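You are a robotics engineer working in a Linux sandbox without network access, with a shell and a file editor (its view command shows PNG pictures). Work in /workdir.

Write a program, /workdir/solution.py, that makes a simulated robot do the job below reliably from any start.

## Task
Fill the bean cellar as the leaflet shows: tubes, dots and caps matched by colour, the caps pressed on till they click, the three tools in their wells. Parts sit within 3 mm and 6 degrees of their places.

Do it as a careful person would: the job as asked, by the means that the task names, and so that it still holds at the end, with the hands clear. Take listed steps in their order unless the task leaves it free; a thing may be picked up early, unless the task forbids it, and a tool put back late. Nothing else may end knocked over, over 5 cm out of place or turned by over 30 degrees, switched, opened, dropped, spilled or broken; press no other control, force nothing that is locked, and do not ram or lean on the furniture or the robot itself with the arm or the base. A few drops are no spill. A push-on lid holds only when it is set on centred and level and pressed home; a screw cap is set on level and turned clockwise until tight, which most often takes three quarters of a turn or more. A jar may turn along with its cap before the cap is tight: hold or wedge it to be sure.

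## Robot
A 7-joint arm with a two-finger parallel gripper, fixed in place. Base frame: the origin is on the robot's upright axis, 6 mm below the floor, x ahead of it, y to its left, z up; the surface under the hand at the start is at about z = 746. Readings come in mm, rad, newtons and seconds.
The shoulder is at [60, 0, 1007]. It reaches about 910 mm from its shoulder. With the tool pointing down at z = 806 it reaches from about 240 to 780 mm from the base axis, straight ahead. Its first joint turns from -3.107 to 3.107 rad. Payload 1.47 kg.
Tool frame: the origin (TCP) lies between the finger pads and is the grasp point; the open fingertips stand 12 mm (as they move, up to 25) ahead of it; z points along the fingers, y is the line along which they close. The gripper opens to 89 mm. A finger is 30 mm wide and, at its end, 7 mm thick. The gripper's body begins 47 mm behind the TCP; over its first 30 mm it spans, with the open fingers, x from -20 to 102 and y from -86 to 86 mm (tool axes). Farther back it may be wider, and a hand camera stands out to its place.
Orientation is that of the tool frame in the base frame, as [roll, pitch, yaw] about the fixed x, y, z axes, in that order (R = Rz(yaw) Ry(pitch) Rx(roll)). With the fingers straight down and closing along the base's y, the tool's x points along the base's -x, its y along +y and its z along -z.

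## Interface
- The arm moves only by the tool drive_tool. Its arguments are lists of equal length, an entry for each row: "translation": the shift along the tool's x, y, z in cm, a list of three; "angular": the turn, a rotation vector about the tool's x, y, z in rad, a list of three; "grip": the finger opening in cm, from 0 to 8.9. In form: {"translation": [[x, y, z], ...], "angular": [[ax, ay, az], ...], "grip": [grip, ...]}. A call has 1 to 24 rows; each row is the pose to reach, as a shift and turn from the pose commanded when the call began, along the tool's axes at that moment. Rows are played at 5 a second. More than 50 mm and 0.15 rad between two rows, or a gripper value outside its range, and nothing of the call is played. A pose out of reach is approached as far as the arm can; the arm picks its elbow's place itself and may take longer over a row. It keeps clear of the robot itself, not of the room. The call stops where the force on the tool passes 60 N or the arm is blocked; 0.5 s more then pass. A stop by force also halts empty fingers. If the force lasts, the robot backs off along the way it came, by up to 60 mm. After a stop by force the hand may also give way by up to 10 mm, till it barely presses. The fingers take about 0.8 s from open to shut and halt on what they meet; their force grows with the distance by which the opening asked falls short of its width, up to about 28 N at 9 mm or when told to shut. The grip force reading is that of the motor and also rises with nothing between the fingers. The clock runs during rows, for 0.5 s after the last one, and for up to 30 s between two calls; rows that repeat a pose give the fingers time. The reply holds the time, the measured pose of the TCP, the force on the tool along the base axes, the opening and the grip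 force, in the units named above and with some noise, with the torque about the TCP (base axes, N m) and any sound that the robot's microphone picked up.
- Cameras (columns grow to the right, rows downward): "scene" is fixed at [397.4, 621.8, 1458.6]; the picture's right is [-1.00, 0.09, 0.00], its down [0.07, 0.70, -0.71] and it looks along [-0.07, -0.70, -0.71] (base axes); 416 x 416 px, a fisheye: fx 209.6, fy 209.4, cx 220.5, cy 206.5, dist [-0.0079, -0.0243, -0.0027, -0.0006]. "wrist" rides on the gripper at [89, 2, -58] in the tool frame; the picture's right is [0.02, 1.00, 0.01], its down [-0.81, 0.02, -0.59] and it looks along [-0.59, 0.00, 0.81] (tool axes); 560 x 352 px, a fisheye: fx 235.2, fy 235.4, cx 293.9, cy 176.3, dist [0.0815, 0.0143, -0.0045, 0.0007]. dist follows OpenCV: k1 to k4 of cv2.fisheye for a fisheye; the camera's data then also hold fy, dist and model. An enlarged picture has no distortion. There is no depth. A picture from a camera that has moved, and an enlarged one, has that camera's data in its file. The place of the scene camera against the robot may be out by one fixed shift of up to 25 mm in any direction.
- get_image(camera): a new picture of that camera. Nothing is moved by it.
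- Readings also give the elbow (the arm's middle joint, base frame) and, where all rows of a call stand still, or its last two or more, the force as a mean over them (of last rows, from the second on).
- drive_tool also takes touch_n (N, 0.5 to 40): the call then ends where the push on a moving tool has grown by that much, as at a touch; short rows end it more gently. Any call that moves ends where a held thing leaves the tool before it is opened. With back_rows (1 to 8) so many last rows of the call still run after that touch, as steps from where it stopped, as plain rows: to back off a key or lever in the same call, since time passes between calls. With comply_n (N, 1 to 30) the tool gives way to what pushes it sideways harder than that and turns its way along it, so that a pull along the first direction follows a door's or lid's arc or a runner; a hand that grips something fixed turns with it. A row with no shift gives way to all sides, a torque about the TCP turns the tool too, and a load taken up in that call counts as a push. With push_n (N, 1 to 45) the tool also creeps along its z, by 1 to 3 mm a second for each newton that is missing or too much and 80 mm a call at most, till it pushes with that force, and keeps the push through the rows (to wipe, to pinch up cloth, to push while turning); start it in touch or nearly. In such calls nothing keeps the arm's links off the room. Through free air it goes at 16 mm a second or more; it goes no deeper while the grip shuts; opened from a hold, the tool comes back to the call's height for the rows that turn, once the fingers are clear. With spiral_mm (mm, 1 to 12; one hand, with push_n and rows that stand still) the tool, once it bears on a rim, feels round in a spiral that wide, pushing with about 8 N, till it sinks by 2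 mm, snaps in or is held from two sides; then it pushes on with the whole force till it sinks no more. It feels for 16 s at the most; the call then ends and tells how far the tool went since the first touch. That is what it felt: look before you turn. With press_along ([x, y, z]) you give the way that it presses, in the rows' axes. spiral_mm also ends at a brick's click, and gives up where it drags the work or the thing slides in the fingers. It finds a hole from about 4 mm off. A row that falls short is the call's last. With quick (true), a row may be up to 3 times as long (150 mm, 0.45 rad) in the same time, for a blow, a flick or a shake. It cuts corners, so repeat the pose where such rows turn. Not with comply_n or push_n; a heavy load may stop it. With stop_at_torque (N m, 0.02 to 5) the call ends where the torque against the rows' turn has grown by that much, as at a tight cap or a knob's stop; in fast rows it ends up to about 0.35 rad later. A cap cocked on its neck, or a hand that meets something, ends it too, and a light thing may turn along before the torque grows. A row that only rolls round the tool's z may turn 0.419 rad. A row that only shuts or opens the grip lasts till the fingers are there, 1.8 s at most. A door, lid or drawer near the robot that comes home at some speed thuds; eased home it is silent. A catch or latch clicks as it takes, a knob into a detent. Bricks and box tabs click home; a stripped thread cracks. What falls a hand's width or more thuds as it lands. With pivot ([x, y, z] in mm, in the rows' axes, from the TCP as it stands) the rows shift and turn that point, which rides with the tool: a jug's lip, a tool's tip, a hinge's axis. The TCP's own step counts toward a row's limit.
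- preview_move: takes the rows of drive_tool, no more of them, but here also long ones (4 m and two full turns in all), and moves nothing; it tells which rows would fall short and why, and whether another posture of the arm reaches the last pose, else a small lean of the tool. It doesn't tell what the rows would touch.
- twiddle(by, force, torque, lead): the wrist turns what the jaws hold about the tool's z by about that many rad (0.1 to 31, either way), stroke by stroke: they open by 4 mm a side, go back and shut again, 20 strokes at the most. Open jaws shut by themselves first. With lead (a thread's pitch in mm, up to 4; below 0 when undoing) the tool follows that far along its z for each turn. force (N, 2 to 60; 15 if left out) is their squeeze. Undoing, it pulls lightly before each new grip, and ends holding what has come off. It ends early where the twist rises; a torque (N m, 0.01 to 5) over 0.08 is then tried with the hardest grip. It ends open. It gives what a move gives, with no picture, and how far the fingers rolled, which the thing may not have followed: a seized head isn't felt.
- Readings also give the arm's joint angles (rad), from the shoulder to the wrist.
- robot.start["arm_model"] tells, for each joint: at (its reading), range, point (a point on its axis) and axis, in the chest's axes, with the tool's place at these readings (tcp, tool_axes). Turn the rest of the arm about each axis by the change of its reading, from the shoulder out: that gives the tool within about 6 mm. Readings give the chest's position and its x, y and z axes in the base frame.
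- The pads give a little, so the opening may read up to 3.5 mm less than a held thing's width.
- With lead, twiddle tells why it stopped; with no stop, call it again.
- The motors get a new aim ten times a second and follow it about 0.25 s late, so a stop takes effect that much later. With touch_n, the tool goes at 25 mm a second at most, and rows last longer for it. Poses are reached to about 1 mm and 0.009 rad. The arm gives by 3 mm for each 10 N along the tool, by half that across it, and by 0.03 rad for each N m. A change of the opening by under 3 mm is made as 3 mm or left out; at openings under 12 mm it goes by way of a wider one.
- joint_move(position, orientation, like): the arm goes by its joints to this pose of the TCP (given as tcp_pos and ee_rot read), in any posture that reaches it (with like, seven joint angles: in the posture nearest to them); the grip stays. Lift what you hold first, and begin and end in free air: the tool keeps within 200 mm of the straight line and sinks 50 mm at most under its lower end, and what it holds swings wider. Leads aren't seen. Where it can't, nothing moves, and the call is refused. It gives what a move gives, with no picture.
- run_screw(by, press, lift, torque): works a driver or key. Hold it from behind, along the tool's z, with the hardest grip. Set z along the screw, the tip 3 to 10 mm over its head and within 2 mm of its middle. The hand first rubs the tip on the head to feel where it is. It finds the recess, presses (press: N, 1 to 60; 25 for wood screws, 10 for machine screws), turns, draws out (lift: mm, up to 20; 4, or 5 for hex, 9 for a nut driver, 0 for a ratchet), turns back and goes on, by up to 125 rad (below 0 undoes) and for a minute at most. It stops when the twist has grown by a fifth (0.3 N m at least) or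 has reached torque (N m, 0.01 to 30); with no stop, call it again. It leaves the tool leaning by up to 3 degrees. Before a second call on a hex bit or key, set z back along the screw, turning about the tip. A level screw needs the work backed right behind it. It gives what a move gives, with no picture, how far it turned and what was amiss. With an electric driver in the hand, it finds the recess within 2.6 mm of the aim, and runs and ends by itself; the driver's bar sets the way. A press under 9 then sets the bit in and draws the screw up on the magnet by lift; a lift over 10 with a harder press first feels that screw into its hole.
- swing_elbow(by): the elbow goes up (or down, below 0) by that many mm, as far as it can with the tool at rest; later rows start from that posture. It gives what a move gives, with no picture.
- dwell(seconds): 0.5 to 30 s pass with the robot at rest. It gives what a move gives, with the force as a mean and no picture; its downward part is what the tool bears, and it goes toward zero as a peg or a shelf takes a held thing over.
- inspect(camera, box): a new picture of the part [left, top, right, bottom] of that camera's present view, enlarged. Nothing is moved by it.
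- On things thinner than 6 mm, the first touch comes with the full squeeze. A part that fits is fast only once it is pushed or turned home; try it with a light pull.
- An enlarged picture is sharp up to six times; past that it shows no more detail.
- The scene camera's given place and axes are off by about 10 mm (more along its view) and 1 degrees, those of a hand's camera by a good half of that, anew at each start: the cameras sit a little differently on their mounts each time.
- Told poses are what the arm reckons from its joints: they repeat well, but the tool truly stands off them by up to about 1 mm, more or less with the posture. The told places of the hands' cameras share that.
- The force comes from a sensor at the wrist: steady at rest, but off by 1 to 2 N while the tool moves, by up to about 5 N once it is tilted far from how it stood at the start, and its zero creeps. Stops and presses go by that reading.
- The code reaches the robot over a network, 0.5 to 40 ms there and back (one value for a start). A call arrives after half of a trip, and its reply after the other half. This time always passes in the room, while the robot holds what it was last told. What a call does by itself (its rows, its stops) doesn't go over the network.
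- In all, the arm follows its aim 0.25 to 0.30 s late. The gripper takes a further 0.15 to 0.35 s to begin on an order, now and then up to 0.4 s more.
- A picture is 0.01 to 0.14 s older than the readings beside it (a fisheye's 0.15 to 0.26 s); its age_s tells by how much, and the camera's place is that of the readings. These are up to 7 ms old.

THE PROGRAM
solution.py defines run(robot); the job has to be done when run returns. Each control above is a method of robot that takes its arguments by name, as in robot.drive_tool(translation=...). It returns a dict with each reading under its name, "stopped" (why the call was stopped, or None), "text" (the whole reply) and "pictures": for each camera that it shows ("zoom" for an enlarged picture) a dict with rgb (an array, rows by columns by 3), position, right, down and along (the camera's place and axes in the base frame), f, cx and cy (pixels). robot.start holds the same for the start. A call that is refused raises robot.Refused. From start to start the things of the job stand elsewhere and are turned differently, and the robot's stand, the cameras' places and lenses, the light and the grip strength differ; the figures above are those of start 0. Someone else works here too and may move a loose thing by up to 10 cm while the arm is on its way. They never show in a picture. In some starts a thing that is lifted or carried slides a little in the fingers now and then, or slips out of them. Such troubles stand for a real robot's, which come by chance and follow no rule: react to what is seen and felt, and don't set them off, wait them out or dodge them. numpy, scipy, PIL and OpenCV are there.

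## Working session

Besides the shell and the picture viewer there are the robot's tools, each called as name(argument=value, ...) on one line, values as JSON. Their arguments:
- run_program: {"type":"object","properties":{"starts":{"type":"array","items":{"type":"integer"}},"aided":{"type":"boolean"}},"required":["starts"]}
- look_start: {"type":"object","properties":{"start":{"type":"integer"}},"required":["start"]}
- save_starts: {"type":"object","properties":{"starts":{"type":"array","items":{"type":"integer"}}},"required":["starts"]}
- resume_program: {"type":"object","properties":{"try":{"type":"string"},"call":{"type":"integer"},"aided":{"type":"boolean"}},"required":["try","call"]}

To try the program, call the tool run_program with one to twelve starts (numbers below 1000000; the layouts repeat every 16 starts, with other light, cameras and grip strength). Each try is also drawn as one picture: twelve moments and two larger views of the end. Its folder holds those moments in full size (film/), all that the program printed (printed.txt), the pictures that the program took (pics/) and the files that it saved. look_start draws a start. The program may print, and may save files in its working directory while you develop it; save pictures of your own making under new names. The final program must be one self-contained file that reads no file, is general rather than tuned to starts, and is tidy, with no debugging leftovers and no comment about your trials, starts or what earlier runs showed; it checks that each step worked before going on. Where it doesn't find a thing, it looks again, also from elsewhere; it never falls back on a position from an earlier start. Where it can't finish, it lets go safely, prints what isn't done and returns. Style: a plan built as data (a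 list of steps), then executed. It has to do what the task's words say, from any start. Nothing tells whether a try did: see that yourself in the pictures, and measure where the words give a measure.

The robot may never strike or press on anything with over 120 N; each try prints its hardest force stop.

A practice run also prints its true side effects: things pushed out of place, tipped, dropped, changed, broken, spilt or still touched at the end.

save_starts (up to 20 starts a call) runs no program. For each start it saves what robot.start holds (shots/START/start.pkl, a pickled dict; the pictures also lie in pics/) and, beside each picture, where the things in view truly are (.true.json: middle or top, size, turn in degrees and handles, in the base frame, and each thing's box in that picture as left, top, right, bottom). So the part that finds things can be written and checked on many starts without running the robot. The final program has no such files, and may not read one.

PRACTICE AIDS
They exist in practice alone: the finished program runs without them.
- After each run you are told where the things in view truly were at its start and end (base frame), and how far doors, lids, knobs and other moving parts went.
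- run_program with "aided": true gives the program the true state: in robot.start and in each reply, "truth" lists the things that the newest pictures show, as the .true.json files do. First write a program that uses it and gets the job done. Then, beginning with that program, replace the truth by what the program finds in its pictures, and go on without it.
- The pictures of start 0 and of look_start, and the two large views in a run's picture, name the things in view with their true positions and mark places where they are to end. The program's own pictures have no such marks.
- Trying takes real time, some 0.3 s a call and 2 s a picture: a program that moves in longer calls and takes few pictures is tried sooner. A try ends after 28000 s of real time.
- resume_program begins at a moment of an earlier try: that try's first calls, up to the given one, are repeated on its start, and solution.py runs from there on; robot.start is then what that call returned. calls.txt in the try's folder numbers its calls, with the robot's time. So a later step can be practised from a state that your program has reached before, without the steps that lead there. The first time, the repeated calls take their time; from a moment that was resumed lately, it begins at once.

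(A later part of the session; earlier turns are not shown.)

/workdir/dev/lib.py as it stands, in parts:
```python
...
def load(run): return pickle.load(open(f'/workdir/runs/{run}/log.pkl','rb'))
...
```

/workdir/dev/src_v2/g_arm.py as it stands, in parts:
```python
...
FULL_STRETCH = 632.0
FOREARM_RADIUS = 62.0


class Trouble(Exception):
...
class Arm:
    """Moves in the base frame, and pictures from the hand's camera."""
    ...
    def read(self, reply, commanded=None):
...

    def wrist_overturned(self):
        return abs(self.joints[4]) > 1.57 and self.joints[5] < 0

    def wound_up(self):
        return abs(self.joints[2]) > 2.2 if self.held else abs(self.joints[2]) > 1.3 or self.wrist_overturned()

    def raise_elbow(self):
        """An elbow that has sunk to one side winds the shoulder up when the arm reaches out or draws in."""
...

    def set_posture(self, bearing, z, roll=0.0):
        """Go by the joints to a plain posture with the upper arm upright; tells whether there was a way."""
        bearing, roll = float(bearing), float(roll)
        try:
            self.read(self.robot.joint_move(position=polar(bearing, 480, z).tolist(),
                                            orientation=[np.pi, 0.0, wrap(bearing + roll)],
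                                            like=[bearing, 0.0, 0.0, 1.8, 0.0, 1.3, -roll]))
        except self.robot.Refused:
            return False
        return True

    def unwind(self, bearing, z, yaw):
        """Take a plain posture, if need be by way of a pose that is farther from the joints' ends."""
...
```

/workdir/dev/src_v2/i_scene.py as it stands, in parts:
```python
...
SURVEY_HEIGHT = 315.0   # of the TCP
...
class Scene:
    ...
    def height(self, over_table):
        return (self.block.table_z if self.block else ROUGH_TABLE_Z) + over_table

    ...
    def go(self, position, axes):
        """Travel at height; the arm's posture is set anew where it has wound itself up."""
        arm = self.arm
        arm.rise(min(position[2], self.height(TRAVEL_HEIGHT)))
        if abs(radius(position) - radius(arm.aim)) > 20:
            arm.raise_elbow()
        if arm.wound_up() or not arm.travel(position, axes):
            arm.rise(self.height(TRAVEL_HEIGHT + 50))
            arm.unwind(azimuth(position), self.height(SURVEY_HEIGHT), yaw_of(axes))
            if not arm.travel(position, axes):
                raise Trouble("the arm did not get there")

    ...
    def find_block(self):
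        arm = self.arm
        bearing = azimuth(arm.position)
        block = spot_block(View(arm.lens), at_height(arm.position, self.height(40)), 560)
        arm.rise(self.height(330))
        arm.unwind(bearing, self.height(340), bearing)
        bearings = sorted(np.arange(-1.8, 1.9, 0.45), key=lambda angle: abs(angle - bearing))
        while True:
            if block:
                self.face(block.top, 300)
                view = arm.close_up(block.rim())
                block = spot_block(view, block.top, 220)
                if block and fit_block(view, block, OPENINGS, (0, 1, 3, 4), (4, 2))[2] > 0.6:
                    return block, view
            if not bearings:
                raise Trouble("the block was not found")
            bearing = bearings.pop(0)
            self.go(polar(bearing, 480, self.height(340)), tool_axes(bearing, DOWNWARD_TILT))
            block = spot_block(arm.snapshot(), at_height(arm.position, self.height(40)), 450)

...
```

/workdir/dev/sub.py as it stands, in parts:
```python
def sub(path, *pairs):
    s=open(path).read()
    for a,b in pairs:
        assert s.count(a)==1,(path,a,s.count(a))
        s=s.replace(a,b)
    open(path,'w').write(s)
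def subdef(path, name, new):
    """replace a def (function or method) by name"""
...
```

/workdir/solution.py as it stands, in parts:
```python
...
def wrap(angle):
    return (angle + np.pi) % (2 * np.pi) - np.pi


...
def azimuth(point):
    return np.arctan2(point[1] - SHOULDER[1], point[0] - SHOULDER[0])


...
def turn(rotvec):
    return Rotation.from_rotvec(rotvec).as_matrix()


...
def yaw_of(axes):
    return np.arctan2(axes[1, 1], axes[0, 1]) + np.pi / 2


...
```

```bash
cd /workdir && python3 - <<'E'
import sys; sys.path.insert(0,'dev')
from sub import *
subdef('src/g_arm.py','set_posture','''    def pose_at(self, joints):
        """The tool's pose at these joint angles."""
        model = {key: np.array(value) for key, value in self.robot.start["arm_model"].items()}
        position, axes = model["tcp"], model["tool_axes"].T
        for point, axis, angle in list(zip(model["point"], model["axis"], joints - model["at"]))[::-1]:
            position, axes = point + turn(angle * axis) @ (position - point), turn(angle * axis) @ axes
        return position + self.robot.start["chest position"], axes

    def set_posture(self, joints):
        """Go to a posture by the joints, if there is a way."""
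        position, axes = self.pose_at(joints)
        with contextlib.suppress(self.robot.Refused):
            self.read(self.robot.joint_move(position=position.tolist(), like=joints.tolist(),
                                            orientation=Rotation.from_matrix(axes).as_euler("xyz").tolist()))
''')
subdef('src/g_arm.py','unwind','''    def unwind(self, bearing, roll=0.0):
        """Take the plain posture; where there is no direct way, raise the wrist and go there in short stages."""
        plain = np.array([bearing, *PLAIN_POSTURE, -roll])
        self.set_posture(plain)
        if np.abs(plain - self.joints).max() < 1.3:
            return
        raised = np.array(self.joints)
        raised[[1, 3]] = plain[[1, 3]]
        for goal in (raised, plain):
            for joints in np.linspace(self.joints, goal, 2 + int(np.abs(goal - self.joints).max() / 0.6))[1:]:
                self.set_posture(joints)
''')
subdef('src/g_arm.py','wrist_overturned','')
subdef('src/g_arm.py','wound_up','''    def wound_up(self):
        overturned = abs(self.joints[4]) > 1.57 and self.joints[5] < 0
        return abs(self.joints[2]) > 2.2 if self.held else abs(self.joints[2]) > 1.3 or overturned
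''')
sub('src/g_arm.py',("FOREARM_RADIUS = 62.0\n","FOREARM_RADIUS = 62.0\nPLAIN_POSTURE = (0.0, 0.0, 1.75, 0.0, 1.39)  # of the middle joints: the upper arm upright, the fingers down\n"))
sub('src/i_scene.py',("arm.unwind(azimuth(position), self.height(SURVEY_HEIGHT), yaw_of(axes))","arm.unwind(azimuth(position), wrap(yaw_of(axes) - azimuth(position)))"),
 ("arm.unwind(bearing, self.height(340), bearing)","arm.unwind(bearing)"))
E
cat > dev/exp6.py <<'E'

def run(robot):
    st = dict(robot.start); st["pictures"] = robot.get_image(camera="wrist")["pictures"]
    if "arm_model" not in st: st["arm_model"] = MODEL
    class R:
        start = st; Refused = robot.Refused
        def __getattr__(s, n):
            def f(**k):
                try: r = getattr(robot, n)(**k)
                except robot.Refused as e: print('refused', np.round(k.get('like', 0), 1), e); raise
                print(n, np.round(r['tcp_pos']), np.round(r['joint angles'], 1), np.round(k.get('like', 0), 1), r['clock'], r['stopped'])
                return r
            return f
    arm = Arm(R()); print(arm.joints, arm.position, arm.pose_at(np.array(arm.joints))[0].round(), np.abs(arm.pose_at(np.array(arm.joints))[1] - arm.axes).max())
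    arm.unwind(1.2, 0.5)
E
python3 -c "
import pickle; print('MODEL =', pickle.load(open('shots/0/start.pkl','rb'))['arm_model'])" >> dev/exp6.py; cat src/*.py dev/exp6.py > solution.py
```

```text
(no output)
```

resume_program(try="030_start167", call=69)

```text
start 167: the program ran to its end; ended at 139 s after 11 calls; force stops 0; side effects: cellar cap red is still touched; picture: runs/031_start167/film.png
truly, at the start (base frame, mm): bean cellar block middle [478.0, 323.0, 761.0], turned -58.0 degrees; red bean tube middle [620.0, 35.0, 789.0], turned -172.0 degrees; orange bean tube middle [551.0, 137.0, 789.0], turned -172.0 degrees; yellow bean tube middle [190.0, 635.0, 784.0], turned -128.0 degrees; green bean tube middle [586.0, 86.0, 789.0], turned -14.0 degrees; blue bean tube middle [675.0, 72.0, 789.0], turned 53.0 degrees; purple bean tube middle [641.0, 123.0, 789.0], turned -37.0 degrees; bean funnel middle [266.0, 517.0, 775.0], turned -3.0 degrees; bean mister middle [484.0, 75.0, 782.0], turned -61.0 degrees; grinder brush middle [537.0, -4.0, 787.0], turned -40.0 degrees; red tube cap middle [199.0, 439.0, 766.0], turned 146.0 degrees; orange tube cap middle [227.0, 344.0, 766.0], turned 178.0 degrees; green tube cap middle [239.0, 404.0, 766.0], turned 134.0 degrees; purple tube cap middle [188.0, 393.0, 766.0], turned 15.0 degrees; bean tube board middle [570.0, 75.0, 750.0], turned -56.0 degrees; bean cellar leaflet middle [649.0, 513.0, 875.0], turned -55.0 degrees
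truly, at the end (base frame, mm): bean cellar block middle [478.0, 323.0, 761.0], turned -58.0 degrees; red bean tube middle [620.0, 35.0, 789.0], turned -172.0 degrees; orange bean tube middle [551.0, 137.0, 789.0], turned -172.0 degrees; yellow bean tube middle [190.0, 635.0, 784.0], turned -128.0 degrees; green bean tube middle [586.0, 86.0, 789.0], turned -14.0 degrees; blue bean tube middle [675.0, 72.0, 789.0], turned 53.0 degrees; purple bean tube middle [641.0, 123.0, 789.0], turned -37.0 degrees; bean funnel middle [266.0, 517.0, 775.0], turned -3.0 degrees; bean mister middle [484.0, 75.0, 782.0], turned -61.0 degrees; grinder brush middle [537.0, -4.0, 787.0], turned -40.0 degrees; red tube cap middle [416.0, 240.0, 1078.0], turned 94.0 degrees; orange tube cap middle [227.0, 344.0, 766.0], turned 178.0 degrees; bean tube board middle [570.0, 75.0, 750.0], turned -56.0 degrees
[-1.398, -1.22, 2.279, 0.852, 3.063, -1.66, -1.21] [261.8 426.  925.7] [262. 426. 926.] 0.0018224429040829548
refused [ 1.2  0.   0.   1.8  0.   1.4 -0.5] it found no way there; nothing moved
joint_move [ 272.  362. 1024.] [-1.4 -0.8  2.2  1.2  3.1 -1.6 -1.2] [-1.4 -0.8  2.3  1.2  3.1 -1.7 -1.2] 135.3 None
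joint_move [ 266.  279. 1080.] [-1.4 -0.4  2.3  1.5  3.1 -1.7 -1.2] [-1.4 -0.4  2.3  1.5  3.1 -1.7 -1.2] 136.5 None
joint_move [ 242.  192. 1097.] [-1.3  0.   2.2  1.8  3.1 -1.7 -1.2] [-1.4  0.   2.3  1.8  3.1 -1.7 -1.2] 137.7 None
joint_move [ 410.  234. 1098.] [-1.2  0.   2.1  1.8  2.6 -1.1 -1.1] [-0.9  0.   1.8  1.8  2.6 -1.1 -1.1] 139.0 None
refused [-0.5  0.   1.5  1.8  2.  -0.6 -1. ] it found no way there; nothing moved
refused [-0.1  0.   1.1  1.8  1.5 -0.1 -0.8] it found no way there; nothing moved
refused [ 0.4  0.   0.7  1.8  1.   0.4 -0.7] it found no way there; nothing moved
refused [ 0.8  0.   0.4  1.8  0.5  0.9 -0.6] it found no way there; nothing moved
refused [ 1.2  0.   0.   1.8  0.   1.4 -0.5] it found no way there; nothing moved
```

resume_program(try="026_start150", call=47)

```text
start 150: the program ran to its end; ended at 101 s after 8 calls; force stops 0; side effects: cellar tube red is still touched; picture: runs/032_start150/film.png
truly, at the start (base frame, mm): bean cellar block middle [480.0, 198.0, 757.0], turned -4.0 degrees; red bean tube middle [851.0, 117.0, 786.0], turned 17.0 degrees; orange bean tube middle [199.0, 503.0, 781.0], turned 123.0 degrees; yellow bean tube middle [254.0, 568.0, 781.0], turned -135.0 degrees; green bean tube middle [809.0, 62.0, 786.0], turned -145.0 degrees; blue bean tube middle [757.0, 100.0, 786.0], turned -90.0 degrees; purple bean tube middle [799.0, 156.0, 786.0], turned 98.0 degrees; bean funnel middle [341.0, 467.0, 772.0], turned 49.0 degrees; bean mister middle [706.0, 139.0, 779.0], turned 159.0 degrees; grinder brush middle [740.0, -5.0, 784.0], turned -71.0 degrees; red tube cap middle [347.0, 339.0, 762.0], turned 137.0 degrees; orange tube cap middle [316.0, 282.0, 762.0],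 turned -60.0 degrees; yellow tube cap middle [221.0, 409.0, 762.0], turned -46.0 degrees; green tube cap middle [246.0, 315.0, 762.0], turned 38.0 degrees; blue tube cap middle [299.0, 383.0, 762.0], turned 180.0 degrees; purple tube cap middle [178.0, 349.0, 762.0], turned -108.0 degrees
truly, at the end (base frame, mm): bean cellar block middle [480.0, 198.0, 757.0], turned -4.0 degrees; red bean tube middle [236.0, 431.0, 1032.0], turned 145.0 degrees; orange bean tube middle [199.0, 503.0, 781.0], turned 123.0 degrees; yellow bean tube middle [254.0, 568.0, 781.0], turned -135.0 degrees; green bean tube middle [809.0, 62.0, 786.0], turned -145.0 degrees; blue bean tube middle [757.0, 100.0, 786.0], turned -90.0 degrees; purple bean tube middle [799.0, 156.0, 786.0], turned 98.0 degrees; bean funnel middle [341.0, 467.0, 772.0], turned 49.0 degrees; bean mister middle [706.0, 139.0, 779.0], turned 159.0 degrees; grinder brush middle [740.0, -5.0, 784.0], turned -71.0 degrees; red tube cap middle [347.0, 339.0, 762.0], turned 137.0 degrees; orange tube cap middle [316.0, 282.0, 762.0], turned -60.0 degrees; yellow tube cap middle [221.0, 409.0, 762.0], turned -46.0 degrees; green tube cap middle [246.0, 315.0, 762.0], turned 38.0 degrees; blue tube cap middle [299.0, 383.0, 762.0], turned 180.0 degrees; purple tube cap middle [178.0, 349.0, 762.0], turned -108.0 degrees
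[3.06, 0.759, -2.21, 2.78, 0.581, 0.415, 0.188] [377.9 236.  946.2] [377. 237. 946.] 0.002393251751490133
refused [ 1.2  0.   0.   1.8  0.   1.4 -0.5] it found no way there; nothing moved
joint_move [ 405.  422. 1077.] [ 3.   0.4 -2.1  2.2  0.7  0.4  0.1] [ 3.1  0.4 -2.2  2.3  0.6  0.4  0.2] 91.4 None
joint_move [ 478.  500. 1246.] [ 2.9  0.  -2.   1.7  0.6  0.4  0.2] [ 3.1  0.  -2.2  1.8  0.6  0.4  0.2] 92.9 None
joint_move [ 399.  528. 1192.] [ 2.9 -0.  -1.9  1.7  0.4  0.7  0. ] [ 2.5  0.  -1.5  1.7  0.4  0.7  0. ] 94.4 None
joint_move [ 328.  524. 1140.] [ 2.8 -0.  -1.8  1.7  0.3  0.9 -0.2] [ 2.   0.  -1.   1.7  0.3  0.9 -0.2] 96.3 None
joint_move [ 272.  495. 1097.] [ 2.8 -0.  -1.7  1.7  0.1  1.2 -0.3] [ 1.6  0.  -0.5  1.7  0.1  1.1 -0.3] 98.5 None
joint_move [ 234.  447. 1069.] [ 2.8 -0.  -1.6  1.7 -0.   1.4 -0.5] [ 1.2  0.   0.   1.8  0.   1.4 -0.5] 101.4 None
```

```bash
cd /workdir && wc -l src/*.py && diff -r src dev/src_v2 | head -300
```

```text
  105 src/a_geometry.py
   84 src/b_view.py
   41 src/bw_hand.py
  129 src/c_block.py
  178 src/d_shapes.py
  176 src/e_match.py
   43 src/ex_leaflet.py
  141 src/f_fit.py
  205 src/g_arm.py
  100 src/h_grasp.py
  355 src/i_scene.py
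  353 src/j_job.py
 1910 total
diff -r src/g_arm.py dev/src_v2/g_arm.py
8d7
< PLAIN_POSTURE = (0.0, 0.0, 1.75, 0.0, 1.39)  # of the middle joints: the upper arm upright, the fingers down
138a138,140
>     def wrist_overturned(self):
>         return abs(self.joints[4]) > 1.57 and self.joints[5] < 0
> 
140,141c142
<         overturned = abs(self.joints[4]) > 1.57 and self.joints[5] < 0
<         return abs(self.joints[2]) > 2.2 if self.held else abs(self.joints[2]) > 1.3 or overturned
---
>         return abs(self.joints[2]) > 2.2 if self.held else abs(self.joints[2]) > 1.3 or self.wrist_overturned()
149,174c150,168
<     def pose_at(self, joints):
<         """The tool's pose at these joint angles."""
<         model = {key: np.array(value) for key, value in self.robot.start["arm_model"].items()}
<         position, axes = model["tcp"], model["tool_axes"].T
<         for point, axis, angle in list(zip(model["point"], model["axis"], joints - model["at"]))[::-1]:
<             position, axes = point + turn(angle * axis) @ (position - point), turn(angle * axis) @ axes
<         return position + self.robot.start["chest position"], axes
< 
<     def set_posture(self, joints):
<         """Go to a posture by the joints, if there is a way."""
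<         position, axes = self.pose_at(joints)
<         with contextlib.suppress(self.robot.Refused):
<             self.read(self.robot.joint_move(position=position.tolist(), like=joints.tolist(),
<                                             orientation=Rotation.from_matrix(axes).as_euler("xyz").tolist()))
< 
<     def unwind(self, bearing, roll=0.0):
<         """Take the plain posture; where there is no direct way, raise the wrist and go there in short stages."""
<         plain = np.array([bearing, *PLAIN_POSTURE, -roll])
<         self.set_posture(plain)
<         if np.abs(plain - self.joints).max() < 1.3:
<             return
<         raised = np.array(self.joints)
<         raised[[1, 3]] = plain[[1, 3]]
<         for goal in (raised, plain):
<             for joints in np.linspace(self.joints, goal, 2 + int(np.abs(goal - self.joints).max() / 0.6))[1:]:
<                 self.set_posture(joints)
---
>     def set_posture(self, bearing, z, roll=0.0):
>         """Go by the joints to a plain posture with the upper arm upright; tells whether there was a way."""
>         bearing, roll = float(bearing), float(roll)
>         try:
>             self.read(self.robot.joint_move(position=polar(bearing, 480, z).tolist(),
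>                                             orientation=[np.pi, 0.0, wrap(bearing + roll)],
>                                             like=[bearing, 0.0, 0.0, 1.8, 0.0, 1.3, -roll]))
>         except self.robot.Refused:
>             return False
>         return True
> 
>     def unwind(self, bearing, z, yaw):
>         """Take a plain posture, if need be by way of a pose that is farther from the joints' ends."""
>         if self.wrist_overturned():  # it only turns back with the fingers raised
>             self.travel(polar(azimuth(self.aim), 500, z), tool_axes(azimuth(self.aim), 1.3))
>         if not (self.set_posture(bearing, z, wrap(yaw - bearing)) or self.set_posture(bearing, z)):
>             bearing = azimuth(self.aim) - 0.13 * self.joints[0]
>             self.travel(polar(bearing, 600, z), tool_axes(bearing, 0.3))
>             self.set_posture(azimuth(self.aim), z)
diff -r src/h_grasp.py dev/src_v2/h_grasp.py
8c8
< INVERTED_TILTS = {0.95: 0, 0.8: 10, 0.65: 25, -0.4: 40, 0.0: 70}  # with their costs
---
> INVERTED_TILTS = {0.8: 0, 0.95: 5, 0.65: 10, -0.4: 25, 0.0: 70}  # with their costs
diff -r src/i_scene.py dev/src_v2/i_scene.py
113c113
<             arm.unwind(azimuth(position), wrap(yaw_of(axes) - azimuth(position)))
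---
>             arm.unwind(azimuth(position), self.height(SURVEY_HEIGHT), yaw_of(axes))
157c157
<         arm.unwind(bearing)
---
>         arm.unwind(bearing, self.height(340), bearing)
diff -r src/j_job.py dev/src_v2/j_job.py
225,230c225,231
<         wells = [at_height(home, board) for other, home in scene.homes.items()
<                  if home[2] > scene.height(2.5) and (other.shape is not CAP or step.shape is not CAP)]
<         wells += list(scene.block.point(WELLS))
<         on_side = np.pi / 2 - step.shape.lying_slope / 2
<         on_head = [at_height(home, board) for home in own if step.shape.max_lean == np.pi]
<         return (0.0, own), (on_side, wells), (on_side + 0.2, wells), (1.85, wells), (np.pi, on_head)
---
>         if step.shape is CAP:  # on its side it topples, unless it is cradled in the mouth of its tube
>             lying = np.pi / 2 - 0.1, [scene.bodies[step.tube].at(TUBE.height - 5)] if scene.seated(step.tube) else []
>         else:
>             on_boards = [at_height(home, board) for home in scene.homes.values() if home[2] > scene.height(2.5)]
>             lying = np.pi / 2 - step.shape.lying_slope / 2, [*on_boards, *scene.block.point(WELLS)]
>         on_head = np.pi, [at_height(home, board) for home in own if step.shape.max_lean == np.pi]
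>         return (0.0, own), lying, on_head
235c236
<         surroundings = self.scene.surroundings()
---
>         surroundings = self.scene.surroundings(self.holding.tube)
```

```bash
cd /workdir && cat src/g_arm.py
```

```text
# ---------------------------------------------------------------- the arm

FULL_OPENING = 89.0
MAX_ROWS = 24
WRIST_BEHIND, WRIST_ASIDE = 247.0, 76.0  # from the TCP
FULL_STRETCH = 632.0
FOREARM_RADIUS = 62.0
PLAIN_POSTURE = (0.0, 0.0, 1.75, 0.0, 1.39)  # of the middle joints: the upper arm upright, the fingers down


class Trouble(Exception):
    """A step did not go as planned."""


def stretch(position, axes):
    """The least distance from the shoulder to the wrist at this pose of the tool."""
    flange = position - WRIST_BEHIND * axes[:, 2] - SHOULDER
    along = flange @ axes[:, 2]
    return np.hypot(along, np.linalg.norm(flange - along * axes[:, 2]) - WRIST_ASIDE)


def within_reach(position, axes):
    roll = wrap(yaw_of(axes) - azimuth(position))
    return 190.0 < stretch(position, axes) < FULL_STRETCH and abs(roll) < 2.65


def forearm(position, axes):
    """Points along the forearm from the wrist on, as low as it may lie."""
    flange = position - WRIST_BEHIND * axes[:, 2]
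    aside = -heading(azimuth(flange)) - 2 * UP
    wrist = flange + WRIST_ASIDE * unit(aside - (aside @ axes[:, 2]) * axes[:, 2])
    return wrist + np.arange(0, 201, 40)[:, None] * unit(SHOULDER + 100 * UP - wrist)


def route(first, last, step):
    """Poses that lead round the shoulder, rolling the way that the wrist's range allows and drawing in if need be."""
    def coordinates(position, axes):
        roll, pitch, yaw = Rotation.from_matrix(axes).as_euler("xyz")
        return np.array([azimuth(position), radius(position), position[2],
                         roll % (2 * np.pi), pitch, wrap(yaw - azimuth(position))])

    start = coordinates(*first)
    change = coordinates(*last) - start
    rolling = np.hypot(abs(change[0] + change[5]) + abs(change[3]), change[4])
    for inward in (0, 40, 80, 130, 180):
        round_way, out_way = change[0] * max(start[1], radius(last[0])), abs(change[1]) + np.pi * inward
        count = int(np.ceil(max(np.linalg.norm([round_way, out_way, change[2]]) / step, rolling / 0.13, 1)))
        shares = np.cumsum([0.3, 0.7] + [1.0] * (count - 1) + [0.7, 0.3]) / (count + 1)
        way = start + shares[:, None] * change
        way[:, 1] -= inward * np.sin(np.pi * shares)
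        poses = [(polar(*c[:3]), Rotation.from_euler("xyz", [c[3], c[4], c[5] + c[0]]).as_matrix()) for c in way]
        stretches = [stretch(*pose) for pose in poses]
        if max(stretches) < max(FULL_STRETCH, stretches[0] + 1, stretches[-1] + 1):
            break
    return poses


class Arm:
    """Moves in the base frame, and pictures from the hand's camera."""

    def __init__(self, robot):
        self.robot = robot
        self.opening = FULL_OPENING
        self.held = None    # the part in the fingers, in the tool's axes
        self.clicked = False
        self.fix = np.zeros(6)
        self.read(robot.start)
        self.lens = robot.start["pictures"]["wrist"]
        view = View(self.lens)
        self.camera_place = (view.eye - self.position) @ self.axes
        self.camera_axes = self.axes.T @ view.axes

    def read(self, reply, commanded=None):
        self.position = np.array(reply["tcp_pos"], float)
        self.axes = Rotation.from_euler("xyz", reply["ee_rot"]).as_matrix()
        self.width = reply["grip_width"]
        self.force = np.array(reply["contact_force"], float)
        self.joints = reply["joint angles"]
        self.clicked |= bool(re.search("heard:.*(snap|click)", reply["text"]))
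        if commanded:
            self.track(*commanded)
        else:
            self.aim, self.aim_axes, self.aim_readings = self.position, self.axes, 1
        if self.held and self.width < self.opening + 2:
            self.held = None
            raise Trouble("it slipped out of the fingers")

    def track(self, position, axes):
        """Rows count from the commanded pose, so that is kept as the aim; free moves pull it to the readings."""
        way = np.linalg.norm(position - self.aim)
        free = way > 3 and np.linalg.norm(self.force) < 6.5
        self.aim_readings = min(self.aim_readings + free, 5)
        gain, error = free / self.aim_readings, self.position - position
        self.aim = position + free * np.clip(max(way / 300, np.linalg.norm(error) - 1), gain, 1) * error
        self.aim_axes = turn(gain * Rotation.from_matrix(self.axes @ axes.T).as_rotvec()) @ axes

    def in_hand(self):
        return self.held.moved(self.axes, self.position)

    def hold(self, body):
        self.held = body.moved(self.axes.T, -self.position @ self.axes)

    def play(self, poses, **options):
        """Run through the poses; tells whether the last one was reached without a stop."""
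        for first in range(0, len(poses), MAX_ROWS):
            rows = poses[first:first + MAX_ROWS]
            reply = self.robot.drive_tool(
                translation=[((p - self.aim) @ self.aim_axes / 10).tolist() for p, _ in rows],
                angular=[Rotation.from_matrix(self.aim_axes.T @ a).as_rotvec().tolist() for _, a in rows],
                grip=[float(self.opening) / 10] * len(rows), **options)
            arrived = not reply["stopped"] and "out of reach" not in reply["text"]
            self.read(reply, rows[-1] if arrived and "push_n" not in options else None)
            if not arrived:
                return False
        return True

    def line(self, position, axes=None, step=30.0, rest=0, **options):
        """Go straight, at most step mm a row, and stay there for rest more rows."""
        rotvec = Rotation.from_matrix((self.aim_axes if axes is None else axes) @ self.aim_axes.T).as_rotvec()
        count = int(np.ceil(max(np.linalg.norm(position - self.aim) / step, np.linalg.norm(rotvec) / 0.1, 1)))
        poses = [(self.aim + share * (position - self.aim), turn(share * rotvec) @ self.aim_axes)
                 for share in np.arange(1, count + 1) / count]
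        return self.play(poses + poses[-1:] * rest, **options)

    def feel_to(self, position, axes=None, rest=2):
        """Go straight and slowly to a pose, on a way that should be free."""
        arrived = self.line(position, axes, step=5.0, rest=rest, touch_n=5)
        if not arrived and np.linalg.norm(self.position - position) > 3:
            raise Trouble("something was in the way")

    def rise(self, z, **options):
        return self.aim[2] >= z or self.line(at_height(self.aim, z), **options)

    def travel(self, position, axes):
        """Go to a pose through free air, gently if a part is held."""
        poses = route((self.aim, self.aim_axes), (position, axes), 24.0 if self.held else 42.0)
        return self.play(poses + poses[-1:] * 2)

    def wound_up(self):
        overturned = abs(self.joints[4]) > 1.57 and self.joints[5] < 0
        return abs(self.joints[2]) > 2.2 if self.held else abs(self.joints[2]) > 1.3 or overturned

    def raise_elbow(self):
        """An elbow that has sunk to one side winds the shoulder up when the arm reaches out or draws in."""
        if 0.55 < abs(self.joints[2]) < 1.45:
            with contextlib.suppress(self.robot.Refused):
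                self.read(self.robot.swing_elbow(by=300))

    def pose_at(self, joints):
        """The tool's pose at these joint angles."""
        model = {key: np.array(value) for key, value in self.robot.start["arm_model"].items()}
        position, axes = model["tcp"], model["tool_axes"].T
        for point, axis, angle in list(zip(model["point"], model["axis"], joints - model["at"]))[::-1]:
            position, axes = point + turn(angle * axis) @ (position - point), turn(angle * axis) @ axes
        return position + self.robot.start["chest position"], axes

    def set_posture(self, joints):
        """Go to a posture by the joints, if there is a way."""
        position, axes = self.pose_at(joints)
        with contextlib.suppress(self.robot.Refused):
            self.read(self.robot.joint_move(position=position.tolist(), like=joints.tolist(),
                                            orientation=Rotation.from_matrix(axes).as_euler("xyz").tolist()))

    def unwind(self, bearing, roll=0.0):
        """Take the plain posture; where there is no direct way, raise the wrist and go there in short stages."""
        plain = np.array([bearing, *PLAIN_POSTURE, -roll])
        self.set_posture(plain)
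        if np.abs(plain - self.joints).max() < 1.3:
            return
        raised = np.array(self.joints)
        raised[[1, 3]] = plain[[1, 3]]
        for goal in (raised, plain):
            for joints in np.linspace(self.joints, goal, 2 + int(np.abs(goal - self.joints).max() / 0.6))[1:]:
                self.set_posture(joints)

    def set_opening(self, opening):
        self.opening = np.clip(opening, 0.0, FULL_OPENING)
        self.play([(self.aim, self.aim_axes)] * 2)

    def eye_at(self, position, axes):
        return position + axes @ self.camera_place

    def facing_pose(self, target, axes, distance):
        """The tool's pose that has the target at this distance, in the free part of the picture."""
        return target - axes @ (distance * self.camera_axes @ (0.0, -0.15, 0.99) + self.camera_place), axes

    def snapshot(self):
        return self.view_of(self.robot.get_image(camera="wrist")["pictures"]["wrist"])

    def close_up(self, points):
        """An enlarged picture of the part of the view that holds these points."""
        right, down, along = (self.axes @ self.camera_axes).T
        view = View({**self.lens, "position": self.eye_at(self.position, self.axes),
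                     "right": right, "down": down, "along": along}, self.fix)
        pixels = view.project(points)
        low = np.clip(pixels.min(0) - 10, 0, view.size - 40)
        high = np.clip(pixels.max(0) + 10, low + 40, view.size)
        box = [int(value) for value in (*low, *high)]
        return self.view_of(self.robot.inspect(camera="wrist", box=box)["pictures"]["zoom"])

    def view_of(self, picture):
        fingers = box_corners(hand_boxes(self.width)[[0, 1, 2, 4, 5, 6]]) @ self.axes.T + self.position
        return View({**picture, "hand": (self.position, self.axes, self.width)}, self.fix).without(fingers)
```

```bash
cd /workdir && cat src/i_scene.py
```

```text
# ---------------------------------------------------------------- the plan


@dataclass(frozen=True)
class Step:
    """Put one part in its place: by the dot of its colour, or in a well."""
    shape: Shape
    colour: str = None
    well: int = None

    @property
    def tube(self):
        return Step(TUBE, self.colour)

    def __str__(self):
        return f"{self.colour} {self.shape.name}" if self.colour else self.shape.name


# One stage for each picture of the leaflet; within a stage the order is free.
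STAGES = [
    [Step(TUBE, "red"), Step(TUBE, "orange"), Step(TUBE, "yellow")],
    [Step(TUBE, "green"), Step(TUBE, "blue"), Step(TUBE, "purple")],
    [Step(CAP, "red"), Step(CAP, "orange"), Step(CAP, "yellow")],
    [Step(CAP, "green"), Step(CAP, "blue"), Step(CAP, "purple")],
    [Step(FUNNEL, well=0)],
    [Step(MISTER, well=1)],
    [Step(BRUSH, well=2)],
]
PLAN = [step for stage in STAGES for step in stage]
MAX_ATTEMPTS = 10

WELL_DEPTH = 28.0       # at scale 1, as the next three
CAP_OVERLAP = 12.0
BOARD_HEIGHT = 16.0
RESTING_HEIGHTS = (0.0, 5.0, BOARD_HEIGHT, 40.0)  # on the table, in a board's well, on a board, on the block
CLEAR_HEIGHT = 122.0    # over the table; no part reaches this high
SURVEY_HEIGHT = 315.0   # of the TCP
SURVEY_STATIONS = ((-0.85, 380), (-0.35, 380), (0.15, 380), (0.6, 380), (1.05, 380),  # bearing from the block's,
                   (0.9, 590), (0.6, 590), (0.25, 590), (-0.2, 590), (-0.6, 590))     # distance from the shoulder
SIDE_LOOKS = ((0, 0), (1.2, 0), (-1.2, 0), (2.3, 0), (-2.3, 0), (0, 1.0), (0.8, 1.0), (-0.8, 1.0))  # roll, tilt
DOWNWARD_TILT = 0.57    # of the tool, for the camera to look down
PRESS_FORCE = 47.0
DETOUR = 100.0          # cost of having to put a part down and take it anew
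CRAMPED = 40.0          # cost of a pose at which the hand may graze something


# ---------------------------------------------------------------- knowing where things are


class Scene:
    """What is known of the table, and the looks that keep it up to date."""

    def __init__(self, arm):
        self.arm = arm
        self.block = self.leaflet = None
        self.first_views = []
        self.holes = {}     # colour -> its hole in the block's drawing
        self.bodies = {}    # step -> its part, where that is known to stand
        self.homes = {}     # step -> a point on which its part has stood upright
        self.seen = {}      # step -> its part as it was last seen at rest
        self.lost = {}      # step -> where its part was missed
        self.hues = dict(zip(COLOURS, range(6)))  # colour -> its hue in this light

    def height(self, over_table):
        return (self.block.table_z if self.block else ROUGH_TABLE_Z) + over_table

    def others(self, *steps):
        return [body for step, body in self.bodies.items() if step not in steps]

    def hiders(self, *steps):
        return self.others(*steps) + ([self.arm.in_hand()] if self.arm.held else [])

    def surroundings(self, *steps):
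        top = self.block.point(lattice(np.linspace(-140, 140, 36), np.linspace(-57.5, 57.5, 12)))
        things = filter(None, [self.leaflet, *self.others(*steps)])
        return Surroundings(self.height(0), np.vstack([top] + [thing.skin() for thing in things]))

    def hidden(self, pose, points, *steps):
        """The share of the points that the other parts hide from the camera at this pose."""
        eye = self.arm.eye_at(*pose)
        return np.mean(np.any([body.hides(eye, points, 2.0) for body in self.others(*steps)], 0))

    def obscured(self, step, pose):
        """The same for the upper half of a part."""
        body = self.bodies[step]
        points = body.skin()[::3]
        return self.hidden(pose, points[points[:, 2] > body.middle[2]], step)

    def seat(self, step):
        """The part of a step as it is to end."""
        scale = self.block.scale
        foot = self.block.point(self.holes[step.colour] if step.colour else WELLS[step.well])
        lift = TUBE.height - CAP_OVERLAP if step.shape is CAP else 0.0
        return Body(step.shape, scale, foot + scale * (lift - WELL_DEPTH) * UP, hue=self.hues.get(step.colour))

    def seated(self, step):
        """Whether the part is in its place; a cap may still have to be pressed down."""
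        if step not in self.bodies or self.bodies[step].lean > 0.1:
            return False
        error = self.bodies[step].middle - self.seat(step).middle
        return np.hypot(*error[:2]) < 3 and -3 < error[2] < (9 if step.shape is CAP else 3)

    # -- getting about

    def go(self, position, axes):
        """Travel at height; the arm's posture is set anew where it has wound itself up."""
        arm = self.arm
        arm.rise(min(position[2], self.height(TRAVEL_HEIGHT)))
        if abs(radius(position) - radius(arm.aim)) > 20:
            arm.raise_elbow()
        if arm.wound_up() or not arm.travel(position, axes):
            arm.rise(self.height(TRAVEL_HEIGHT + 50))
            arm.unwind(azimuth(position), wrap(yaw_of(axes) - azimuth(position)))
            if not arm.travel(position, axes):
                raise Trouble("the arm did not get there")

    def carry_over(self, position, axes):
        """Bring the held part to over a pose, no higher than it takes to clear everything."""
        arm, surroundings = self.arm, self.surroundings()
        low = self.height(CLEAR_HEIGHT) + np.linalg.norm(arm.held.skin(), axis=1).max()
        way = route((at_height(arm.aim, low), arm.aim_axes), (at_height(position, low), axes), 40.0)
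        free = all(surroundings.room(*pose, arm.width) > 9 for pose in way)
        self.go(at_height(position, low if free else self.height(TRAVEL_HEIGHT)), axes)

    def go_over(self, position, axes):
        """Travel above everything and come down to a pose that is clear of it all."""
        self.go(at_height(position, max(self.height(TRAVEL_HEIGHT), position[2])), axes)
        if self.arm.aim[2] > position[2] + 3 and not self.arm.line(position, rest=2):
            raise Trouble("the way down was blocked")

    def face(self, point, distance):
        """Turn the camera on a point, from above where the arm reaches that far."""
        for tilt in (DOWNWARD_TILT, 0.3, 0.8, 1.0, 0.0):
            position, axes = self.arm.facing_pose(point, tool_axes(azimuth(point), tilt), distance)
            if within_reach(position, axes) and radius(position) < 680:
                return self.go_over(position, axes)
        raise Trouble("it is out of sight")

    def viewpoints(self, step, body):
        """Poses for slanting looks at a part from different sides, the freest first."""
        surroundings, poses = self.surroundings(), []
        lowest = self.height(TRAVEL_HEIGHT if self.arm.held else CLEAR_HEIGHT + 45)
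        for roll, tilt in SIDE_LOOKS:
            position, axes = self.arm.facing_pose(body.middle, tool_axes(azimuth(body.middle) + roll, tilt), 210)
            pose = at_height(position, max(position[2], lowest)), axes
            if surroundings.cost(*pose, FULL_OPENING) == 0:
                poses.append(pose)
        return sorted(poses, key=lambda pose: round(self.hidden(pose, body.skin(), step), 1))

    # -- the block

    def find_block(self):
        arm = self.arm
        bearing = azimuth(arm.position)
        block = spot_block(View(arm.lens), at_height(arm.position, self.height(40)), 560)
        arm.rise(self.height(330))
        arm.unwind(bearing)
        bearings = sorted(np.arange(-1.8, 1.9, 0.45), key=lambda angle: abs(angle - bearing))
        while True:
            if block:
                self.face(block.top, 300)
                view = arm.close_up(block.rim())
                block = spot_block(view, block.top, 220)
                if block and fit_block(view, block, OPENINGS, (0, 1, 3, 4), (4, 2))[2] > 0.6:
                    return block, view
            if not bearings:
                raise Trouble("the block was not found")
            bearing = bearings.pop(0)
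            self.go(polar(bearing, 480, self.height(340)), tool_axes(bearing, DOWNWARD_TILT))
            block = spot_block(arm.snapshot(), at_height(arm.position, self.height(40)), 450)

    def study_block(self):
        """Look at the block from many sides, which also tells how the camera sits on the hand."""
        arm = self.arm
        block, view = self.find_block()
        views = [view]
        for roll, tilt, distance, along in ((1.4, 0.0, 280, -30), (2.4, 0.0, 190, 50), (0.5, 0.0, 190, -50),
                                            (-1.0, 0.0, 190, 50), (-2.4, 0.0, 190, -50), (-1.4, 0.5, 300, 0)):
            axes = tool_axes(azimuth(block.top) + roll, tilt)
            pose = arm.facing_pose(block.point((along, 0)), axes, distance)
            if within_reach(*pose) and arm.travel(*pose):
                views.append(arm.close_up(block.rim()))
        sightings = []
        for view in views:
            seen = spot_block(view, block.top, 220)
            if seen:
                sightings.append((view.picture, fit_block(view, seen, OPENINGS, (0, 1, 3, 4), (4, 2))[1]))
        fix, block, _ = calibrate(sightings, block)
        sightings = [(v.picture, block_edges(View(v.picture, fix), block, OPENINGS, 1.5)) for v in views]
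        fix, block, misfit = calibrate(sightings, block)
        if misfit > 1.0 or len(views) < 4:
            raise Trouble("the views of the block do not agree")
        arm.fix, self.block = fix, block
        views = [View(view.picture, fix) for view in views]
        hues = [hue_of([(view, block.point(dot[None])) for view in views]) for dot in DOTS]
        self.holes = dict(zip(colour_names(hues), HOLES))

    def shift_block(self, block):
        """Note the block's new place; what sits in it has gone along."""
        axes = turn((block.yaw - self.block.yaw) * UP)
        for step in filter(self.seated, PLAN):
            self.bodies[step] = self.bodies[step].moved(axes, block.top - axes @ self.block.top)
        self.block = block

    def follow_block(self, view, guess=None):
        """Measure the block anew by the dots and holes that show; tells whether that worked."""
        guess, hiders = guess or self.block, self.hiders()
        marks = [i for i, mark in enumerate(guess.point(MARKS)[:, None])
                 if view.shows(view.project(mark))[0] and not any(b.hides(view.eye, mark, 3.0)[0] for b in hiders)]
        if len(marks) < 2:
            return False
        free = (0, 1, 3) if np.ptp(MARKS[marks, 0]) > 120 else (0, 1)
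        block, _, share = fit_block(view, guess, marks, free, (4, 2, 1.2))
        if share > 0.6:
            self.shift_block(block)
        return share > 0.6

    def refind_block(self):
        for distance in (330, 400):
            self.face(self.block.top, distance)
            if self.follow_block(self.arm.close_up(self.block.rim())):
                return
            guess = spot_block(self.arm.snapshot(), self.block.top, 300)
            if guess and self.follow_block(self.arm.close_up(guess.rim()), replace(guess, scale=self.block.scale)):
                return
        raise Trouble("the block is not where it was")

    # -- the parts

    def scan(self, stations, height, ground, earlier=()):
        """A survey from (bearing, distance) stations, and those points on the ground that are worth searching."""
        self.arm.rise(self.height(TRAVEL_HEIGHT))
        self.arm.opening = FULL_OPENING
        views = []
        for bearing, distance in stations:
            self.go(polar(bearing, np.clip(distance, 340, 620), self.height(height)), tool_axes(bearing, DOWNWARD_TILT))
            views.append(self.arm.snapshot())
        self.first_views = self.first_views or views
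        self.leaflet = self.leaflet or find_leaflet(views, self.block)
        survey = Survey(views, self.others(), earlier)
        if earlier:
            return survey, survey.stirred(ground)
        return survey, ground[~self.leaflet.covers(ground)] if self.leaflet else ground

    def scan_table(self, aside=0.0, earlier=()):
        middle = azimuth(self.block.top)
        ground = lattice(np.arange(-900, 1000, 5), np.arange(-900, 900, 5), [self.height(0)])
        inside = (np.abs(radius(ground.T) - 560) < 320) & (np.abs(wrap(azimuth(ground.T) - middle)) < 1.3)
        stations = [(middle + (1 + aside) * offset - aside, distance) for offset, distance in SURVEY_STATIONS]
        return self.scan(stations, SURVEY_HEIGHT, ground[inside], earlier)

    def scan_round(self, point):
        bearing, distance = azimuth(point), np.clip(radius(point) - 40, 400, 600)
        stations = [(bearing + aside / distance, distance + out) for aside, out in ((-120, 20), (0, -90), (120, 20))]
        offsets = lattice(np.arange(-200, 201, 5), np.arange(-200, 201, 5), [0])
        ground = at_height(point, self.height(0)) + offsets[np.linalg.norm(offsets, axis=1) < 200]
        return self.scan(stations, TRAVEL_HEIGHT, ground)

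    def survey(self):
        survey, ground = self.scan_table()
        for shape in (CAP, FUNNEL, TUBE, MISTER, BRUSH):
            steps = [step for step in PLAN if step.shape is shape]
            trials = Body(shape, self.block.scale, ground + (BOARD_HEIGHT if shape is CAP else 2.5) * UP)
            polished = [survey.polish(body, False) for _, body in survey.search(trials, len(steps) + 2)]
            found = [body for _, body in best_distinct(polished, len(steps), 20)]
            hues = [survey.hue(body) for body in found]
            if shape.tinted and found:
                steps = [Step(shape, colour) for colour in colour_names(hues)]
            for step, body, hue in zip(steps, found, hues):
                if shape is CAP and hue_gap(hue, self.hues[step.colour]) < 0.7:
                    self.hues[step.colour] = hue
                self.bodies[step] = replace(body, hue=self.hues.get(step.colour))

    def examine(self, step, guesses, views=()):
        """Measure a part close up, near one of the guesses; tells whether it is there."""
        views = views or [self.arm.close_up(guesses[0].skin())]
        hiders = self.hiders(step) + [self.block]
        evidence, (match, view, body) = max((weigh(views, guess, hiders) for guess in guesses), key=lambda w: w[0])
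        if evidence <= 0 or self.is_well(body):
            self.bodies.pop(step, None)
            self.lost.setdefault(step, guesses[0].middle)
            return False
        self.bodies[step] = body
        levels = [self.seat(step).foot[2]] if self.seated(step) else self.height(body.scale * np.array(RESTING_HEIGHTS))
        fits = [settle(view, body, level, hiders) for level in levels if abs(level - body.bottom) < 9]
        self.bodies[step] = self.seen[step] = max(fits + [(body, match - 0.14)], key=lambda fit: fit[1])[0]
        return True

    def sight(self, step):
        """The part as it now stands; where others hide it from here, as it was last seen."""
        body = self.bodies[step]
        obscured = self.obscured(step, (self.arm.position, self.arm.axes))
        if not self.examine(step, [body]) and obscured < 0.4:
            raise Trouble("it is no longer where it was")
        return self.bodies.setdefault(step, body)

    def shows_seated(self, step, *views):
        return self.examine(step, [self.seat(step)], views) and self.seated(step)

    def verify(self, step):
        """Whether a part is in its place, by a look from here or else from other sides."""
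        if self.shows_seated(step):
            return True
        for pose in self.viewpoints(step, self.seat(step))[:3]:
            self.go_over(*pose)
            if self.shows_seated(step):
                return True
        return False

    def confirm(self, step, guess):
        """Whether looks from three sides agree that a part is near the guess, however it is turned."""
        room, views = np.vstack([body.skin() for body in guess.lookalikes()]), []
        for pose in self.viewpoints(step, guess)[:3]:
            self.go_over(*pose)
            views.append(self.arm.close_up(room))
        return bool(views) and self.examine(step, [guess, *likely_places(views, guess, self.hiders(step))], views)

    def is_well(self, body):
        """Whether a seeming cap is the empty well that a tube has stood in."""
        return body.shape is CAP and any(np.hypot(*(body.middle - home)[:2]) < 8 and body.middle[2] - home[2] < 16
                                         for step, home in self.homes.items() if step.shape is TUBE)

    def candidates(self, step, survey, ground):
        """Where a stray part may be, standing, lying or leaning; the likeliest first."""
        model = self.seat(step)
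        leans = ((0.0, 1), (0.45, 6), (0.95, 12), (np.pi / 2 - step.shape.lying_slope, 24), (np.pi, 1))
        axes = cones((lean, count) for lean, count in leans if lean <= step.shape.max_lean)
        found = []
        for axis, level in itertools.product(axes, (0, BOARD_HEIGHT, 40)):
            found += survey.search(model.resting(ground + model.scale * level * UP, axis), 2)
        on_tubes = self.block.point(np.linspace(HOLES[0], HOLES[-1], 45)) + (TUBE.height - WELL_DEPTH) * UP
        for axis in axes:
            found += survey.search(model.resting(on_tubes, axis), 1)
        found += survey.search(replace(model, foot=np.array([self.seat(other).foot for other in PLAN])), 1)
        polished = [survey.polish(body, True) for _, body in best_distinct(found, 20, 14)]
        return [body for score, body in best_distinct(polished, 4, 20) if score > 0.07]

    def guesses(self, step):
        """Where to look for a part: as it was left, in its place, round where it was missed, and all over."""
        missed = self.lost.get(step, self.arm.position)
        nearby = functools.partial(self.scan_round, missed)
        changes = functools.partial(self.scan_table, earlier=self.first_views)
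        scans = [nearby, changes] if step in self.lost or step in self.bodies else [changes, nearby]
        yield from filter(None, [self.bodies.get(step) or self.seen.get(step)])
        if np.hypot(*(missed - self.seat(step).foot)[:2]) < 60:
            yield self.seat(step)
        for scan in scans + [functools.partial(self.scan_table, aside=0.15)]:
            yield from self.candidates(step, *scan())

    def seek(self, step):
        if not any(self.confirm(step, guess) for guess in self.guesses(step)):
            raise Trouble("it was not found")
        self.lost.pop(step, None)
```

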